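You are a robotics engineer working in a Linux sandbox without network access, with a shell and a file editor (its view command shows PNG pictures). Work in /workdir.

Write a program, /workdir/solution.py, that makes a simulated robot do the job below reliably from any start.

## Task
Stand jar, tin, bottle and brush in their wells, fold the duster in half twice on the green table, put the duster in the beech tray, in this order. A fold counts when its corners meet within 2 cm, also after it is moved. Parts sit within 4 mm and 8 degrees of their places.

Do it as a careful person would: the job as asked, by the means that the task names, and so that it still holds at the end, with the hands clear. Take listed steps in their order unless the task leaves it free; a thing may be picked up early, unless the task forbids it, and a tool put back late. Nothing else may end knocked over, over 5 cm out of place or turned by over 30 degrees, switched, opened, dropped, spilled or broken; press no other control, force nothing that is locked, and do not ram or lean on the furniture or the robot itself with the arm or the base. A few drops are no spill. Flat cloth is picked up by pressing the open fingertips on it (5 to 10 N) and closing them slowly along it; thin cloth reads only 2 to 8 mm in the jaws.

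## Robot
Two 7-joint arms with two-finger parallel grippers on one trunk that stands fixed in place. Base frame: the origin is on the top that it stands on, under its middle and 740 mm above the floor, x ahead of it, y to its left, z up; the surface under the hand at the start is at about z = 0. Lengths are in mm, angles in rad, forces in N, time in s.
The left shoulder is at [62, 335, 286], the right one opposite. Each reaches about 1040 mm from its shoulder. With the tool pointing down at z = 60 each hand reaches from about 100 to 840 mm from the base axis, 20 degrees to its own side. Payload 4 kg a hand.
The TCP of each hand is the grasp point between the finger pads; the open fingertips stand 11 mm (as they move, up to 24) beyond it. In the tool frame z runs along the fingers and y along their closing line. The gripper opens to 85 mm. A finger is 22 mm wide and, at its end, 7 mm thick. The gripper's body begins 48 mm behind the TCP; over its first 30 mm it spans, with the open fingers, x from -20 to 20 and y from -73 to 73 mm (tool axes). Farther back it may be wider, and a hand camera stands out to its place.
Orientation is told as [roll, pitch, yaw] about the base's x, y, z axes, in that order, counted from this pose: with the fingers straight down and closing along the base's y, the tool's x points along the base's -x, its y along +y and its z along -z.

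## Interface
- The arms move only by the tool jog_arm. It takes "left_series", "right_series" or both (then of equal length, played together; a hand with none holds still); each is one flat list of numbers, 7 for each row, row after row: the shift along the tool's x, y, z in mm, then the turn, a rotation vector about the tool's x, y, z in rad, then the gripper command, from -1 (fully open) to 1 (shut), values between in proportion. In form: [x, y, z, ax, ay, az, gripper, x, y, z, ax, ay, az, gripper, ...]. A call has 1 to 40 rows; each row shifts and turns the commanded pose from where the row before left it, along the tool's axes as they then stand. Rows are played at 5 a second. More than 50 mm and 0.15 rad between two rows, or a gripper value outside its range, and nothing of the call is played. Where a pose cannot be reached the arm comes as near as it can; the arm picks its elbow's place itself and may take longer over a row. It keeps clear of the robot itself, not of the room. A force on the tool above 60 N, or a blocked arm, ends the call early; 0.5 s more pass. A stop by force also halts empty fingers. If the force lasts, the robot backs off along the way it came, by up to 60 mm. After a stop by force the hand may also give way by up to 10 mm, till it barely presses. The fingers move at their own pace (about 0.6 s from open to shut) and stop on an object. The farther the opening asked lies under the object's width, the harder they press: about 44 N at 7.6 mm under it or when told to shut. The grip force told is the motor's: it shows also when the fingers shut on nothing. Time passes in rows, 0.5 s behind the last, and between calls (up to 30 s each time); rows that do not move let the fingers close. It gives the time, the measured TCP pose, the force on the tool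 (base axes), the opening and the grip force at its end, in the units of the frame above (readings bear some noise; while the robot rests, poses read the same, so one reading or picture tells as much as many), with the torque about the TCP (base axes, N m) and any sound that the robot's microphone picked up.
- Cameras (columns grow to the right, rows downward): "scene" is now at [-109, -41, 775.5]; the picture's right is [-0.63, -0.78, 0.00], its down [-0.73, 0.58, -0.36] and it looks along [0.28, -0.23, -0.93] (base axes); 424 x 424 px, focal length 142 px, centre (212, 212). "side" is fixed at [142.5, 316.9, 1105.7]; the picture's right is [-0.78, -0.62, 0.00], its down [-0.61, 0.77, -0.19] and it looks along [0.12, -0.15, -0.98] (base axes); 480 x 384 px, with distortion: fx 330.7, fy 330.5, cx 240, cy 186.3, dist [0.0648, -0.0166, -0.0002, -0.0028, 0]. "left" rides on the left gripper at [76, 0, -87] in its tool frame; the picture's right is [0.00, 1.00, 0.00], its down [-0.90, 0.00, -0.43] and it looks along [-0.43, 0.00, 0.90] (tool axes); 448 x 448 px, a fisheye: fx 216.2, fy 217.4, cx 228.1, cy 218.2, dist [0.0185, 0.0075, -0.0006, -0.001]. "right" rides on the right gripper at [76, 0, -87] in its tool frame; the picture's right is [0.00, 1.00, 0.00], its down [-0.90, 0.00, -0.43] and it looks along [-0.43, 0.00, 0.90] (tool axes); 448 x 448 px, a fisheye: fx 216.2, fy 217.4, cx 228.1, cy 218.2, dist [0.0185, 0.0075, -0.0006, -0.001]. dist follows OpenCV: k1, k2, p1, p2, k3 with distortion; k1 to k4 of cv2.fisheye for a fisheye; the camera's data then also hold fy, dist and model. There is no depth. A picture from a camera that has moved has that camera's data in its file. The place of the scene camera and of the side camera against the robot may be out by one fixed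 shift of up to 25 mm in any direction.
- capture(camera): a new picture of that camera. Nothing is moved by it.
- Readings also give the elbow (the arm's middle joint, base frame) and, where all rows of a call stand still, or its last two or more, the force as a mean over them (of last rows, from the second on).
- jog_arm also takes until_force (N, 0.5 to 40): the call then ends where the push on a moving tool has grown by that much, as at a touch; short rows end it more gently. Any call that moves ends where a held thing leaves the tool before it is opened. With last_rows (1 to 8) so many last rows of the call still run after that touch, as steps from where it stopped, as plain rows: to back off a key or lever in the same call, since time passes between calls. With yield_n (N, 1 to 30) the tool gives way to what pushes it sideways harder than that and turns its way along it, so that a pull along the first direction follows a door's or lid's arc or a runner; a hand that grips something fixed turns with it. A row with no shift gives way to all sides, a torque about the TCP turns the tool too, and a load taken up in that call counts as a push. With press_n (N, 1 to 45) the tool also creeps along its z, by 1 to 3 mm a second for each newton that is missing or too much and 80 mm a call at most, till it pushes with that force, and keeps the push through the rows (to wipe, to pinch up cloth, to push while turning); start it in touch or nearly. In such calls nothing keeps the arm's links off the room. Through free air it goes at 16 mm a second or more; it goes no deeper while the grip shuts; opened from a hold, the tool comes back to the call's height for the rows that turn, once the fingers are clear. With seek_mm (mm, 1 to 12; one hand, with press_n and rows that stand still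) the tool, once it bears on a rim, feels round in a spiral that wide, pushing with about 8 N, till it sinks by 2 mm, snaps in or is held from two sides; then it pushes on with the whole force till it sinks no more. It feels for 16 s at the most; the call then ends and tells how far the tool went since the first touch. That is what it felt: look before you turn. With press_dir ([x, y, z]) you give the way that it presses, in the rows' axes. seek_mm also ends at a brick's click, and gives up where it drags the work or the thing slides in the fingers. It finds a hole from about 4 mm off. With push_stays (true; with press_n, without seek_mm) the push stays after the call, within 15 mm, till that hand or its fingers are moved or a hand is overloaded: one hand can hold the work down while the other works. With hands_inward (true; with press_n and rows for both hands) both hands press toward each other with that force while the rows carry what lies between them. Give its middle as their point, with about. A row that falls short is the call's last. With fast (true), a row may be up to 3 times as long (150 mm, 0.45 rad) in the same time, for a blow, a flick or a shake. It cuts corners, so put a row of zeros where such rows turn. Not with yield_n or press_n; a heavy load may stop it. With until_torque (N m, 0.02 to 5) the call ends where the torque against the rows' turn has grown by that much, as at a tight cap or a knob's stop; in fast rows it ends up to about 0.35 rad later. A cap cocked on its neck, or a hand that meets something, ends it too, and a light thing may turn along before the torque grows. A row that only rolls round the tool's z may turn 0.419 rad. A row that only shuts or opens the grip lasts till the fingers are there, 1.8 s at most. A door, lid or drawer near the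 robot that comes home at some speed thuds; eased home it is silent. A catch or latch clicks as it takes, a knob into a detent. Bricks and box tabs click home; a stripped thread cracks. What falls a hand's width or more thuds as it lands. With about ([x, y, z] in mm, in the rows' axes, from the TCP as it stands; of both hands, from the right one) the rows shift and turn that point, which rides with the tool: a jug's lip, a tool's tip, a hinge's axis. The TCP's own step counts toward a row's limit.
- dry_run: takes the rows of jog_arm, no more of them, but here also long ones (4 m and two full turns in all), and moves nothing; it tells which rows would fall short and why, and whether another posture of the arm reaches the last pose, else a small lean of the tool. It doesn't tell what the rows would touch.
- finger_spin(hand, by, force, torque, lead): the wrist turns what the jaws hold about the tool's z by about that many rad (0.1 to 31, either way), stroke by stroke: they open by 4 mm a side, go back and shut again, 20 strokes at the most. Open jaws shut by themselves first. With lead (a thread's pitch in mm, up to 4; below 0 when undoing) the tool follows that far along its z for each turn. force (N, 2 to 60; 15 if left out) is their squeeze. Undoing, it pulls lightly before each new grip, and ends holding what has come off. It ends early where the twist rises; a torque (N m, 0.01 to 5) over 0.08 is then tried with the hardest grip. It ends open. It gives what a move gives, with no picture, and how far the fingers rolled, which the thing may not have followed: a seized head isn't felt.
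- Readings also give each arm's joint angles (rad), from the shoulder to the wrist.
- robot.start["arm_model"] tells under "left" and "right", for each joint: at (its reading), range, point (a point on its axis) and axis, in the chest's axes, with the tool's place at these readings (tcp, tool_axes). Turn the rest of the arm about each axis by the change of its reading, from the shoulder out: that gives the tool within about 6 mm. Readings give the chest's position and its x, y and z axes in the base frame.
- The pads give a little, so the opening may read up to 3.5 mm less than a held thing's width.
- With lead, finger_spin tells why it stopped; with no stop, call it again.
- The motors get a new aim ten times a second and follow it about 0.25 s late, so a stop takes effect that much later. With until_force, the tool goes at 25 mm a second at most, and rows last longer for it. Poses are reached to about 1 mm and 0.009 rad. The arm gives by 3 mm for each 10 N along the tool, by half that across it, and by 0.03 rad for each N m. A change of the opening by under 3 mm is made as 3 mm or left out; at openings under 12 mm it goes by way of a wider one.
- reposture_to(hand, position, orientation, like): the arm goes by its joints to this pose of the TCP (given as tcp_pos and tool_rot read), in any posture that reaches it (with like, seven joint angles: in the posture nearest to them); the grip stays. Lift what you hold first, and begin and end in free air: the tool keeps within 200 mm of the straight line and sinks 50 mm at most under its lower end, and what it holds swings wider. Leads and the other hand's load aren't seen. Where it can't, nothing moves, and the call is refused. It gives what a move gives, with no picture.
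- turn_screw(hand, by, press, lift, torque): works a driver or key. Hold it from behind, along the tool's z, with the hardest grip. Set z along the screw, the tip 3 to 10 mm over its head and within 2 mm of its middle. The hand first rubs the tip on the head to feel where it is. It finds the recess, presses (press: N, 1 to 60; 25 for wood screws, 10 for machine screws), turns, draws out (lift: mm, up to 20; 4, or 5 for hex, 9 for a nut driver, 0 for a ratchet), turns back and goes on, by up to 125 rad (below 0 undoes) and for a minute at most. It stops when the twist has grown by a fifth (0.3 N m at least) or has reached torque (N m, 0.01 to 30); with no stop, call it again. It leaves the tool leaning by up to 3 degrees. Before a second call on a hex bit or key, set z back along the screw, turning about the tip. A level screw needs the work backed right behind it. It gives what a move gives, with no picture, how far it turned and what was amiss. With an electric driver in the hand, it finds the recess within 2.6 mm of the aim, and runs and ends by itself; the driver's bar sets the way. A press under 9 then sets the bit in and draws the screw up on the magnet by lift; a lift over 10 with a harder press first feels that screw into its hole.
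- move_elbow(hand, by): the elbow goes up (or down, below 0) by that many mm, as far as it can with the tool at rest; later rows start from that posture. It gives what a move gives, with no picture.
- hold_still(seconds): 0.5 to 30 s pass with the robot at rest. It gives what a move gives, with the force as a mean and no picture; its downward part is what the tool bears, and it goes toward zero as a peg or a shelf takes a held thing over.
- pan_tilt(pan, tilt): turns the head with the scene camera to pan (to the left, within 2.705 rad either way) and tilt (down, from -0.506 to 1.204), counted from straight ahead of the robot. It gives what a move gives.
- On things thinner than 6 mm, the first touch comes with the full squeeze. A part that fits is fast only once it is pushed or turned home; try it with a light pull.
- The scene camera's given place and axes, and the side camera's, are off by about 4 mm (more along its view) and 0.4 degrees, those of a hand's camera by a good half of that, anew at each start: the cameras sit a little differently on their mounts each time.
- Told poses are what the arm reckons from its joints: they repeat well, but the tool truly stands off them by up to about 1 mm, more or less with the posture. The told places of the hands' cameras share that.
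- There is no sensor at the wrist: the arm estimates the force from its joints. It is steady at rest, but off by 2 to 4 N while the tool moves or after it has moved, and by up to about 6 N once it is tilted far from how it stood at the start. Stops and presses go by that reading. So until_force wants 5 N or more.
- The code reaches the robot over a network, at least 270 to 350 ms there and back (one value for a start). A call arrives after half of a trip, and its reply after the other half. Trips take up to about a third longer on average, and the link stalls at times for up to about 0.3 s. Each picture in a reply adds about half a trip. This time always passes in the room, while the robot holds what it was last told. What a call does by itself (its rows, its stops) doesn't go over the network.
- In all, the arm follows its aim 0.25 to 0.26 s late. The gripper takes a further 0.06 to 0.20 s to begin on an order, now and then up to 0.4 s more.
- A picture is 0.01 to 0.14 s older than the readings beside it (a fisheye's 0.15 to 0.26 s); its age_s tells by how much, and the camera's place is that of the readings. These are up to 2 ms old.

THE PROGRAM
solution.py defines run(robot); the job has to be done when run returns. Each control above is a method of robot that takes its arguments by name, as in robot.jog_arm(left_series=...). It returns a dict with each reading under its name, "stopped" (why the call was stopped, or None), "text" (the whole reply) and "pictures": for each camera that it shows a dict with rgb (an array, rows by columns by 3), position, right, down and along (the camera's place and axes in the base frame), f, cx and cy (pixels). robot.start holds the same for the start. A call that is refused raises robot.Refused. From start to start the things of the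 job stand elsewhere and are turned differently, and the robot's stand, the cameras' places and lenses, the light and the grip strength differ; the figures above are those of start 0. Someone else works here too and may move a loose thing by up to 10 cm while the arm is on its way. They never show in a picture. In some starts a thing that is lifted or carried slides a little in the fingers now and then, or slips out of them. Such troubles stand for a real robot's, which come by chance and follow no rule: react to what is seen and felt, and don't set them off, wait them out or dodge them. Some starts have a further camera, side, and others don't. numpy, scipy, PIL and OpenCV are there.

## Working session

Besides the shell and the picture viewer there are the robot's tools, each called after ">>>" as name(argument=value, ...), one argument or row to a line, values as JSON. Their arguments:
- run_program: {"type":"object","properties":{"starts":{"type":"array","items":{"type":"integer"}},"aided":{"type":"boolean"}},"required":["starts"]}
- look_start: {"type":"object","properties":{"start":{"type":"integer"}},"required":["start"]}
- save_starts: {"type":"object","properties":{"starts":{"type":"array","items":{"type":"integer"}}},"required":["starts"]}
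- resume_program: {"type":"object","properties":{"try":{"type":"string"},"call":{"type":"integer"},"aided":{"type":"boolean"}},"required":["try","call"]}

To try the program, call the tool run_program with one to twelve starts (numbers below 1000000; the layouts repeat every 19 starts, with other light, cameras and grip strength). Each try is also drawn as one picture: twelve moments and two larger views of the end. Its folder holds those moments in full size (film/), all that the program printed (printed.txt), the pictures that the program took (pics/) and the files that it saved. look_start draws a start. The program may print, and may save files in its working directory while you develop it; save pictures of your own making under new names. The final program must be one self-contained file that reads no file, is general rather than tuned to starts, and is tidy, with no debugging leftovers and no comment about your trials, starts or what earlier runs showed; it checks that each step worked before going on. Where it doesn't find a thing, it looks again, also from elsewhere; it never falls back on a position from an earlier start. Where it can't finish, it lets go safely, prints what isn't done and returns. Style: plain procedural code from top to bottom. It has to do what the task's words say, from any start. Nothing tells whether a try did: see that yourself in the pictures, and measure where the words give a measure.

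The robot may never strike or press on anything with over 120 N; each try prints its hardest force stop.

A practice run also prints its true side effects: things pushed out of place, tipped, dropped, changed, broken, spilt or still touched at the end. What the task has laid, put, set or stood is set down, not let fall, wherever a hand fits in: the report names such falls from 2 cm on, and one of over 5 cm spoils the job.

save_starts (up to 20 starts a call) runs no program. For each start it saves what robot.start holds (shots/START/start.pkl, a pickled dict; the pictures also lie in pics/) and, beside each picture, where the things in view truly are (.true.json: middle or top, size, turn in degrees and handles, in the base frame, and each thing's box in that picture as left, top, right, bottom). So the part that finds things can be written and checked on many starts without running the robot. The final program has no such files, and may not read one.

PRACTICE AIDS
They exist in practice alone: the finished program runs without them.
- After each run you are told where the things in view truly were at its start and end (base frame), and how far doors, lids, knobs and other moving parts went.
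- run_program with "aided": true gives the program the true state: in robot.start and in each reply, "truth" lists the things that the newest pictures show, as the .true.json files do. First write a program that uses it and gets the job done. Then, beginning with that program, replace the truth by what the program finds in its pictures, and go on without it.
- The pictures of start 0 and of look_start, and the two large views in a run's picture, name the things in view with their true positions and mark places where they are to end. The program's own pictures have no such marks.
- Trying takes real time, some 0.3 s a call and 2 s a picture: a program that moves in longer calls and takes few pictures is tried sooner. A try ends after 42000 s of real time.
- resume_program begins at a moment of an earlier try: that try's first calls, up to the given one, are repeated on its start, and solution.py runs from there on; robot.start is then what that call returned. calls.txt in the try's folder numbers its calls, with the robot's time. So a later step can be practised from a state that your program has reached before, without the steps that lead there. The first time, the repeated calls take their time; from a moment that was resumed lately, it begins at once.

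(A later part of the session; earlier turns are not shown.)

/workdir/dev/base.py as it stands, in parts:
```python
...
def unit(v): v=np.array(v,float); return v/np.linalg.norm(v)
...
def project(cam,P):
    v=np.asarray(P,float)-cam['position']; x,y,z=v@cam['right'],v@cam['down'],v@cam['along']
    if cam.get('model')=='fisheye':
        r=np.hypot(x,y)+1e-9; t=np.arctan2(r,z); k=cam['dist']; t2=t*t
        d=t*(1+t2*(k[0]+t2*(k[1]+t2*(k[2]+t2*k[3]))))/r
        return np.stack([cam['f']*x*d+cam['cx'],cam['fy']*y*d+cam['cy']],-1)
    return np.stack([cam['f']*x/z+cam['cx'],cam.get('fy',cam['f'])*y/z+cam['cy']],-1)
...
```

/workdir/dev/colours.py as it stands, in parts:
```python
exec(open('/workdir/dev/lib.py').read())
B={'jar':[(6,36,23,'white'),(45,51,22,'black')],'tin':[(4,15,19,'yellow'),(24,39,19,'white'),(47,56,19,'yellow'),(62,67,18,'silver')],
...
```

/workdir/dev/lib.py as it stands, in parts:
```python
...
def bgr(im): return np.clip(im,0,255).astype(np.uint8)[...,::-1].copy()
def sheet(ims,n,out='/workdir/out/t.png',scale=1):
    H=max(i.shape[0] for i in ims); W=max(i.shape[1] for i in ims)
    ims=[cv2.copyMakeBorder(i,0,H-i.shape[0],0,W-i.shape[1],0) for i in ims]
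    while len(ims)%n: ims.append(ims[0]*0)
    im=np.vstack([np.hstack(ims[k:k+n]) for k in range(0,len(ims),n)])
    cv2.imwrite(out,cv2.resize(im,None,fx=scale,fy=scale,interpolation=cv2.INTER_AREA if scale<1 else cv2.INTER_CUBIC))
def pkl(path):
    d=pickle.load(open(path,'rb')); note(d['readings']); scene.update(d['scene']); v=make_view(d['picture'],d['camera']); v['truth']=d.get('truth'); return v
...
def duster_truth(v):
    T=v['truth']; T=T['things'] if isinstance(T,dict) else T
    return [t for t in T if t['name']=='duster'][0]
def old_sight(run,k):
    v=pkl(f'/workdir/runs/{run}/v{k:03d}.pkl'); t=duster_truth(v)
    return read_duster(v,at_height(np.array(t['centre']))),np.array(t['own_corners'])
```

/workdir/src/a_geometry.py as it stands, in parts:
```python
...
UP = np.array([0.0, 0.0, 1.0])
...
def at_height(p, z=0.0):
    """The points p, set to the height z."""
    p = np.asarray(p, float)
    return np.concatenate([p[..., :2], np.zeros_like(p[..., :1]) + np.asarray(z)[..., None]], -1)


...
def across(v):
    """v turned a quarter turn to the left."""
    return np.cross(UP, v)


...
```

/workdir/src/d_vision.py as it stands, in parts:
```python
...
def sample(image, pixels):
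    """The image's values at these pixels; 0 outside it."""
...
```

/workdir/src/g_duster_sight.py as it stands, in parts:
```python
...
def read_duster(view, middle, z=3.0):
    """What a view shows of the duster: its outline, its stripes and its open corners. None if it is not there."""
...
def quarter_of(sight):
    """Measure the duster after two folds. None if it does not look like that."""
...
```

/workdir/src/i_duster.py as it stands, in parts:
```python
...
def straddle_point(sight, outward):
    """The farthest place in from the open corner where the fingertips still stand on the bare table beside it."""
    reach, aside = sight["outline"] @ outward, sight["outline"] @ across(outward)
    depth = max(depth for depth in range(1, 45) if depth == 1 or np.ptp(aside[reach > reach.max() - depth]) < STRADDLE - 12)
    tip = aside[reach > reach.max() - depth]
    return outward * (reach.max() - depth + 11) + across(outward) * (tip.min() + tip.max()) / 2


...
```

View /workdir/out/c.png

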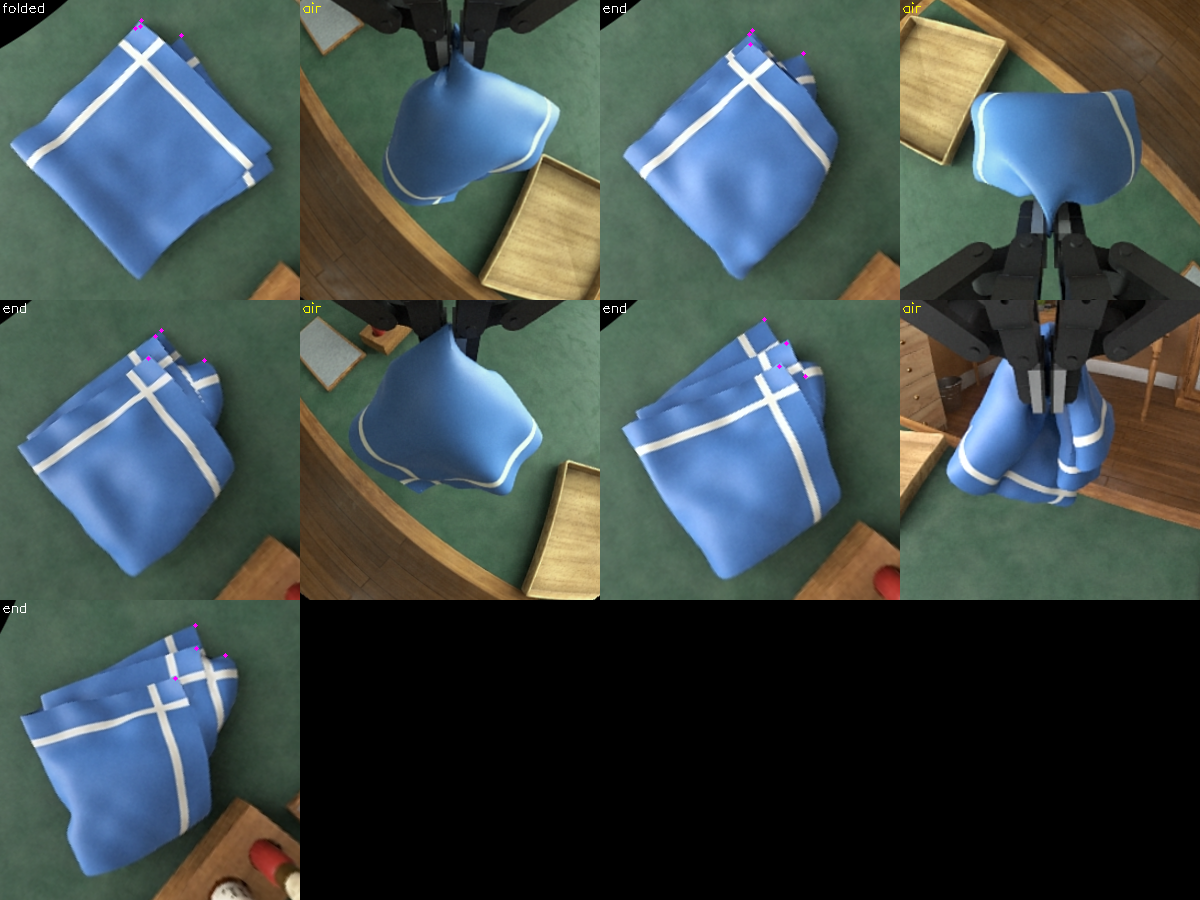

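```bash
cd /workdir; for i in 0 1 2 3 4 5 6; do echo start $i; grep -A14 "^to tray" runs/069_start$i/log.txt | grep "pressed\|gathered\|jog_arm" | cut -c1-170; done; cat > dev/t23.py <<'EOF'
exec(open('/workdir/dev/lib.py').read())
import builtins
_p=print
ims=[]
for a in sys.argv[1:]:
    run,k=a.split(':'); v=pkl(f'/workdir/runs/{run}/v{int(k):03d}.pkl'); t=duster_truth(v); C=np.array(t['own_corners'])
    s=read_duster(v,at_height(np.array(t['centre'])),6.); print=lambda *a,**k:None; q=quarter_of(s); print=_p
    out=unit(q['ways'].sum(0)); p=straddle_point(s,out); ac=across(out); st=.5
    P=p+UP*3+out*(np.arange(260)[::-1]-150)[:,None,None]*st+ac*(np.arange(260)[::-1]-130)[None,:,None]*st
    im=bgr(sample(v['rgb'],project(v,P))); px=lambda x:(int(129-(x-p)@ac/st),int(109-(x-p)@out/st))
    for sg in (-1,1): cv2.rectangle(im,px(p+ac*sg*42+out*11),px(p+ac*sg*49-out*11),(0,255,255),1)
    for i,c in enumerate(C): cv2.circle(im,px(c),2,(255,0,255),-1); cv2.putText(im,f'{i}z{c[2]:.0f}',px(c),0,.4,(0,255,255))
    cv2.putText(im,a[4:],(2,12),0,.45,(255,255,255)); ims.append(im)
sheet(ims,5,scale=1.15)
EOF
python dev/t23.py 069_start0:40 069_start0:54 069_start1:68 069_start2:66 069_start3:44 069_start3:56 069_start4:39 069_start4:58 069_start5:37 069_start6:57
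```

```text
start 0
pressed {'left': -3.0} [10.1]
gathered (4,-0,16) (-20,-17,-17) (-0,-0,1) (-0,1,28) 2.4
pressed {'left': -1.0} [10.0]
pressed {'left': -3.0} [11.2]
gathered (-83,-93,-22) (-67,-78,-22) (-50,-85,-0) (-52,-82,-16) 4.8
start 1
pressed {'right': -3.0} [6.4]
gathered (25,3,22) (11,-1,2) (-20,-5,-11) (-11,-1,1) 4.0
start 2
pressed {'left': -3.0} [5.3]
gathered (12,-0,-2) (6,6,-23) (-4,-1,35) (13,2,2) 5.6
pressed {'left': -1.0} [9.9]
start 3
pressed {'left': -3.0} [7.5]
gathered (6,1,0) (7,-1,29) (15,1,24) (2,1,3) 4.4
pressed {'left': -1.0} [9.2]
pressed {'left': -3.0} [6.7]
   [354] jog_arm t=1145.6 ['stopped in row 1 (left hand): the held thing left the tool; the commanded pose is now the measured one']
gathered (6,-0,15) (12,-17,-19) (17,8,-18) (-7,12,-14) 2.2
pressed {'left': -1.0} [8.0]
start 4
pressed {'left': -3.0} [3.4]
gathered (1,1,13) (-0,-1,21) (-13,1,27) (7,2,-21) 3.2
pressed {'left': -1.0} [10.6]
pressed {'left': -3.0} [3.3]
gathered (7,-1,14) (-15,10,-6) (4,-2,36) (-21,-2,17) 8.4
pressed {'left': -1.0} [9.8]
   [406] jog_arm t=1320.0 ['stopped in row 3 (left hand): the held thing left the tool; the commanded pose is now the measured one']
start 5
pressed {'left': -3.0} [5.4]
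gathered (2,-1,9) (4,1,13) (4,-1,14) (-8,0,6) 4.0
start 6
pressed {'left': -3.0} [9.0]
   [313] jog_arm t=999.5 ['stopped in row 8 (left hand): the held thing left the tool; the commanded pose is now the measured one']
pressed {'left': -3.0} [10.2]
   [324] jog_arm t=1019.3 ['stopped in row 8 (left hand): the held thing left the tool; the commanded pose is now the measured one']
gathered (1,0,2) (7,-0,3) (-11,51,-21) (-29,74,3) 2.2
pressed {'left': -1.0} [11.6]
```

View /workdir/out/t.png

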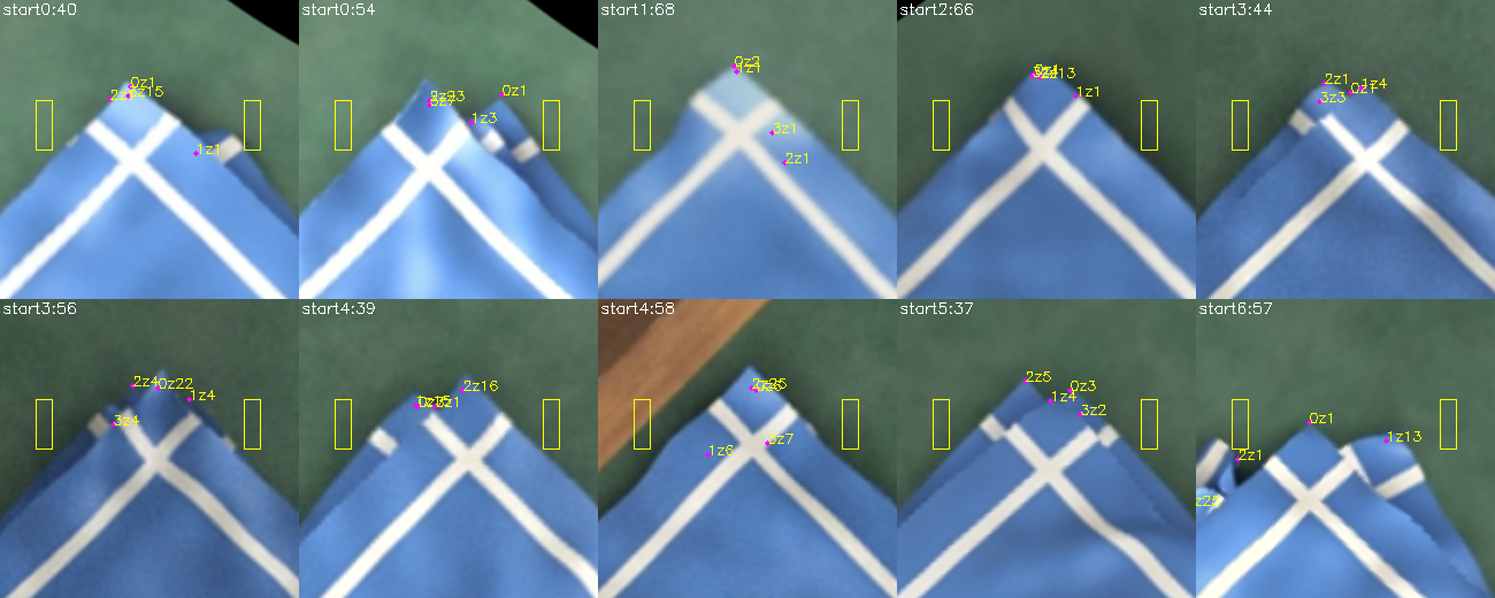

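```bash
cd /workdir; ls; ls src dev; wc -l src/*.py; cat src/a_geometry.py src/c_motion.py
```

```text
__pycache__
dev
log.txt
out
pics
runs
shots
solution.py
src
start0
dev:
base.py
brief.py
build.sh
cat.py
colours.py
corners.py
crops.py
e1.py
e10.py
e11.py
e12.py
e13.py
e14.py
e15.py
e16.py
e17.py
e18.py
e2.py
e3.py
e4.py
e5.py
e6.py
e7.py
e8.py
e9.py
harness.py
harness_old1.py
last.sh
lay.py
layouts.py
lib.py
mont.py
pinchdist.py
sights.py
sites.py
src_old1
sub.py
summ.py
t20.py
t21.py
t22.py
t23.py
t4.py
t5.py
t6.py
t_survey.py
tile.py
v.sh
x1.py
x10.py
x11.py
x12.py
x13.py
x14.py
x15.py
x16.py
x17.py
x18.py
x19.py
x2.py
x20.py
x21.py
x22.py
x23.py
x3.py
x30.py
x31.py
x32.py
x33.py
x34.py
x4.py
x40.py
x5.py
x6.py
x7.py
x8.py
x9.py
xc.py
xf.py

src:
a_geometry.py
b_model.py
c_motion.py
d_vision.py
e_survey.py
f_items.py
g_duster_sight.py
h_duster_moves.py
i_duster.py
   107 src/a_geometry.py
   156 src/b_model.py
   216 src/c_motion.py
   209 src/d_vision.py
   260 src/e_survey.py
   315 src/f_items.py
   240 src/g_duster_sight.py
   307 src/h_duster_moves.py
   296 src/i_duster.py
  2106 total
"""Stand four things in their wells, fold the duster twice and lay it in the tray.

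Lengths are in mm, angles in rad, places in the robot's base frame.
A pose is a pair: the TCP and the matrix of the tool's axes.
"""
import itertools
import math

import cv2
import numpy as np
from scipy import ndimage
from scipy.optimize import least_squares, minimize
from scipy.spatial.transform import Rotation

HANDS = ("left", "right")
OTHER = {"left": "right", "right": "left"}
SIDE = {"left": 1, "right": -1}
UP = np.array([0.0, 0.0, 1.0])
TOOL_DOWN = np.diag([-1.0, 1.0, -1.0])

# The robot: shoulders, the lengths of upper arm, forearm and hand, and balls (x, y, z, radius) that cover the head's mast.
SHOULDER = {"left": np.array([60.0, 330.0, 286.0]), "right": np.array([60.0, -330.0, 286.0])}
UPPER_ARM, FOREARM, HAND = 420.8, 314.3, 309.5
MAST = np.array([[0, 0, 20, 54], [45, 0, 90, 42], [0, 0, 80, 48], [-55, 0, 90, 42], [-110, 0, 100, 48], [-100, 0, 750, 80]]
                + [[8 - 0.19 * z, 0, z, 32] for z in range(140, 700, 40)])
CAMERA_AT = np.array([76.0, 0.0, -87.0])
NO_LOAD = np.zeros((0, 3))

# What the program knows while it runs: the robot's state and the things that it has found.
arm = {}
scene = {}


class Trouble(Exception):
    """A step did not work."""


# ---------------------------------------------------------------- geometry

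def norm(v):
    return np.linalg.norm(v, axis=-1)


def unit(v):
    v = np.asarray(v, float)
    return v / (norm(v)[..., None] + 1e-12)


def at_height(p, z=0.0):
    """The points p, set to the height z."""
    p = np.asarray(p, float)
    return np.concatenate([p[..., :2], np.zeros_like(p[..., :1]) + np.asarray(z)[..., None]], -1)


def heading(angle):
    """The level unit vector at this angle from the base's x."""
    return np.stack([np.cos(angle), np.sin(angle), np.zeros_like(angle, float)], -1)


def angle_of(v):
    return np.arctan2(v[..., 1], v[..., 0])


def across(v):
    """v turned a quarter turn to the left."""
    return np.cross(UP, v)


def wrap(angle):
    return (angle + np.pi) % (2 * np.pi) - np.pi


def turn(vector):
    """The matrices of these rotation vectors."""
    vector = np.asarray(vector, float)
    return Rotation.from_rotvec(vector.reshape(-1, 3)).as_matrix().reshape(vector.shape + (3,))


def turn_between(a, b):
    """The rotation vector, in a's axes, that takes the axes a to the axes b."""
    return Rotation.from_matrix(a.T @ b).as_rotvec()


def tool_axes(facing, lean=(0.0, 0.0, 0.0)):
    """Tool axes with the camera toward the angle `facing` and the wrist leaning along the level vector `lean`."""
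    x = heading(np.asarray(facing, float))
    upright = np.stack([x, -across(x), np.zeros_like(x) - UP], -1)
    return turn(across(np.asarray(lean, float))) @ upright


def tip_length(opening):
    """How far the fingertips stand beyond the TCP."""
    return 24.0 - 13.0 * (opening / 85.0) ** 2.3


def tip_pose(tips, axes, opening=0.0):
    """The pose that brings the point between the fingertips to `tips`."""
    return tips - axes[..., 2] * tip_length(opening), axes


def box_distance(points, box):
    """The level distance of points from a box (middle, angle, length, width); below 0 inside."""
    middle, angle, length, width = box
    offset = np.asarray(points)[..., :2] - middle[:2]
    along = np.abs(offset @ heading(angle)[:2]) - length / 2
    beside = np.abs(offset @ across(heading(angle))[:2]) - width / 2
    return np.hypot(np.maximum(along, 0), np.maximum(beside, 0)) + np.minimum(np.maximum(along, beside), 0)


# ---------------------------------------------------------------- motion

def note(reply):
    """Keep the readings of a reply."""
    arm["readings"] = reply
    for hand in HANDS:
        axes = Rotation.from_euler("xyz", reply[hand + "_tool_rot"]).as_matrix() @ TOOL_DOWN
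        arm[hand, "pose"] = np.array(reply[hand + "_tcp_pos"], float), axes
    return reply


def pose_of(hand):
    return arm[hand, "pose"]


def aim_of(hand):
    """The pose from which the next row counts: it differs from the true one while the hand presses."""
    return arm.get((hand, "aim"), pose_of(hand))


def opening_of(hand):
    return arm["readings"][hand + "_opening"]


def shifted(pose, shift):
    return pose[0] + shift, pose[1]


def rows_along(paths, openings, step):
    """Cut the hands' paths into rows of equal number."""
    rows = {hand: [] for hand in paths}
    now = {hand: aim_of(hand) + (arm[hand, "opening"],) for hand in paths}
    for index in range(len(next(iter(paths.values())))):
        goal = {hand: tuple(paths[hand][index]) + (openings[hand][index],) for hand in paths}
        turns = {hand: turn_between(now[hand][1], goal[hand][1]) for hand in paths}
        count = max(max(1, math.ceil(norm(goal[hand][0] - now[hand][0]) / step), math.ceil(norm(turns[hand]) / 0.14))
                    for hand in paths)
        for hand in paths:
            for part in range(count):
                axes = now[hand][1] @ turn(turns[hand] * part / count)
                opening = now[hand][2] + (goal[hand][2] - now[hand][2]) * (part + 1) / count
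                rows[hand].append([*((goal[hand][0] - now[hand][0]) / count @ axes), *(turns[hand] / count),
                                   np.clip(1 - opening / 42.5, -1, 1)])
        now = goal
    return rows


def jog(paths, openings=None, step=45.0, pressing=False, **options):
    """Take the hands through their lists of poses together. Tells whether they got to the end."""
    if openings is None:
        openings = {hand: [arm[hand, "opening"]] * len(paths[hand]) for hand in paths}
    rows = rows_along(paths, openings, step)
    arrived = True
    for first in range(0, len(next(iter(rows.values()))), 40):
        series = {hand + "_series": [float(v) for row in rows[hand][first:first + 40] for v in row] for hand in rows}
        reply = note(arm["robot"].jog_arm(**series, **options))
        for hand in rows:
            arm[hand, "opening"] = 42.5 * (1 - series[hand + "_series"][-1])
            arm.pop((hand, "aim"), None)
        if reply["stopped"] or "out of reach" in reply["text"]:
            arrived = False
            break
    if arrived and pressing:
        for hand in paths:
            arm[hand, "aim"] = tuple(paths[hand][-1])
    return arrived


def move(hand, *poses, opening=None, **options):
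    """Take one hand through these poses in straight lines."""
    opening = arm[hand, "opening"] if opening is None else opening
    arm[hand, "opening"] = opening
    return jog({hand: poses}, **options)


def set_opening(hand, opening, rows=1):
    """Open or shut a hand where it stands."""
    return move(hand, *[aim_of(hand)] * rows, opening=opening)


def to_polar(hand, pose):
    """A pose as seen from the arm's foot: bearing, radius, height, lean outward and sideways, spin."""
    offset = at_height(pose[0] - SHOULDER[hand])
    bearing, lean = angle_of(offset), lean_of(pose[1])
    return np.array([bearing, norm(offset), pose[0][2], lean @ heading(bearing), lean @ across(heading(bearing)),
                     wrap(facing_of(pose[1]) - bearing)])


def from_polar(hand, polar):
    bearing, radius, height, outward, sideways, spin = np.moveaxis(np.asarray(polar, float), -1, 0)
    way = heading(bearing)
    lean = way * outward[..., None] + across(way) * sideways[..., None]
    return at_height(SHOULDER[hand] + way * radius[..., None], height), tool_axes(bearing + spin, lean)


def polar_ends(hand, goal):
    """The present pose and the goal in polar terms, with the spins counted as the wrist joint counts them."""
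    start, end = to_polar(hand, aim_of(hand)), to_polar(hand, goal)
    present = -SIDE[hand] * arm["readings"][hand + "_joint angles"][6]
    start[5] = present + wrap(start[5] - present)
    wrist_bearing = angle_of(elbow_and_wrist(hand, goal)[1] - SHOULDER[hand])
    wanted = wrap(facing_of(goal[1]) - wrist_bearing)
    end[5] = wanted + wrap(end[5] - wanted)
    return start, end


def polar_path(hand, stations):
    """Poses along curves round the arm's foot through these polar stations."""
    polars = []
    for a, b in zip(stations, stations[1:]):
        positions, axes = from_polar(hand, np.linspace(a, b, 11))
        length = max(norm(np.diff(positions, axis=0)).max() / 44,
                     max(norm(turn_between(p, q)) for p, q in zip(axes, axes[1:])) / 0.135)
        polars += list(np.linspace(a, b, 1 + max(1, math.ceil(10 * length)))[1:])
    return from_polar(hand, np.array(polars))


def way_to(hand, goal, opening, lowest):
    """Poses along a low way to the goal that keeps the hand clear of everything, and what it holds over the table."""
    start, end = polar_ends(hand, goal)
    hull = np.concatenate([hand_hull(arm[hand, "opening"] if opening is None else opening), arm[hand, "load"]])
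    holding_something = len(arm[hand, "load"]) > 0 or arm[hand, "opening"] < 1
    ways = []
    for floor in (lowest, lowest + 25, lowest + 50, lowest + 80, lowest + 120):
        first, last = (np.r_[s[:2], max(s[2], floor), s[3:]] for s in (start, end))
        for radius, rise in ((None, 0), (300, 0), (400, 0), (520, 0), (300, 120), (400, 120), (520, 120)):
            between = [first + (last - first) * s for s in (0.2, 0.8) if radius]
            stations = [first, *(np.r_[s[0], radius, s[2] + rise, s[3:]] for s in between), last]
            path = polar_path(hand, [first] + stations)
            points = in_base(path, hull)
            cost = np.max(strain(hand, path) + tight(room_gap(hand, path), 15, 60)
                          + tight(arm_gap(hand, path, pose_of(OTHER[hand])), 25, 80)
                          + 3 * tight(np.minimum(things_gap(points), points[..., 2].min(-1)), 5, 16)
                          + holding_something * np.minimum(tight(-box_distance(path[0], scene["table"]), 0, 60), 1))
            ways.append((max(cost, 0.4) + 0.2 * bool(radius) + floor / 1000, stations))
            if cost < 0.4:
                break
    stations = min(ways, key=lambda way: way[0])[1]
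    return zip(*polar_path(hand, [start] + [s for s in stations if norm(s - start) > 0 and norm(s - end) > 0] + [end]))


def travel(hand, goal, opening=None, lowest=150.0, step=45.0):
    """Swing a hand to a pose. If a joint is at its end, sort the joints out and go on."""
    for attempt in range(3):
        if attempt or wrist_is_flipped(hand):
            sort_joints(hand)
        if move(hand, *way_to(hand, goal, opening, lowest), opening=opening, step=step):
            raise_elbow(hand, 130)
            return
        if arm["readings"]["stopped"]:
            break
    arm[hand, "missed"].append(goal)
    raise Trouble(f"the {hand} hand did not get there: {arm['readings']['stopped'] or 'out of reach'}")


def wrist_is_flipped(hand):
    twist, bend = arm["readings"][hand + "_joint angles"][4:6]
    return abs(twist) > 2.1 and bend < -0.3


def sort_joints(hand):
    """Bring the arm back to its usual posture, at a high pose with the wrist nearly straight, where that takes little room."""
    present = to_polar(hand, pose_of(hand))
    polars = np.array([[present[0] + swing, radius, 300, -lean, 0, np.clip(present[5], -1, 1)]
                       for swing in (0, -0.4, 0.4, -0.8, 0.8) for radius in range(380, 601, 20) for lean in np.arange(0.3, 1.2, 0.05)])
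    poses = from_polar(hand, polars)
    costs = (strain(hand, poses) + tight(room_gap(hand, poses), 60, 150) + 4 * np.abs(joint_angles(hand, poses)[:, 5] - 0.25)
             + tight(arm_gap(hand, poses, pose_of(OTHER[hand])), 60, 150) + 0.2 * np.abs(polars[:, 0] - present[0]))
    pose = from_polar(hand, polars[np.argmin(costs)])
    move(hand, *way_to(hand, pose, None, 250.0))
    print("sort", hand, arm["readings"][hand + "_joint angles"])  # DEBUG
    reposture(hand, pose)
    print("sorted", hand, arm["readings"][hand + "_joint angles"])  # DEBUG


def raise_elbow(hand, slack):
    """Bring the elbow back up if it has swung aside by more than `slack`."""
    stray = elbow_and_wrist(hand, pose_of(hand))[0] - arm["readings"][hand + "_elbow"]
    if norm(stray) > slack and stray[2] > 6:
        note(arm["robot"].move_elbow(hand=hand, by=float(stray[2])))


def reposture(hand, goal):
    """Go to a pose in free air by the joints, ending with the elbow up."""
    angles = Rotation.from_matrix(goal[1] @ TOOL_DOWN).as_euler("xyz")
    try:
        note(arm["robot"].reposture_to(hand=hand, position=goal[0].tolist(), orientation=angles.tolist(),
                                       like=joint_angles(hand, goal).tolist()))
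    except arm["robot"].Refused as refusal:
        raise Trouble(f"the {hand} hand cannot get there: {refusal}") from refusal
    arm.pop((hand, "aim"), None)


def choose_parks():
    """Give each arm a high pose on its own side that is out of the other's way."""
    scene["park"] = {}
    for hand in HANDS:
        bearings = SIDE[hand] * np.arange(1.6, -0.1, -0.1)
        poses = from_polar(hand, [[bearing, 300, 330, 0, 0, 0] for bearing in bearings])
        gaps = room_gap(hand, poses)
        best = int(np.argmax(gaps >= min(100, gaps.max())))
        scene["park"][hand] = poses[0][best], poses[1][best]


def park(hand):
    if norm(pose_of(hand)[0] - scene["park"][hand][0]) > 20:
        travel(hand, scene["park"][hand])
        raise_elbow(hand, 70)


def go(hand, goal, **options):
    """Travel to a pose with the other arm parked."""
    park(OTHER[hand])
    travel(hand, goal, **options)
```

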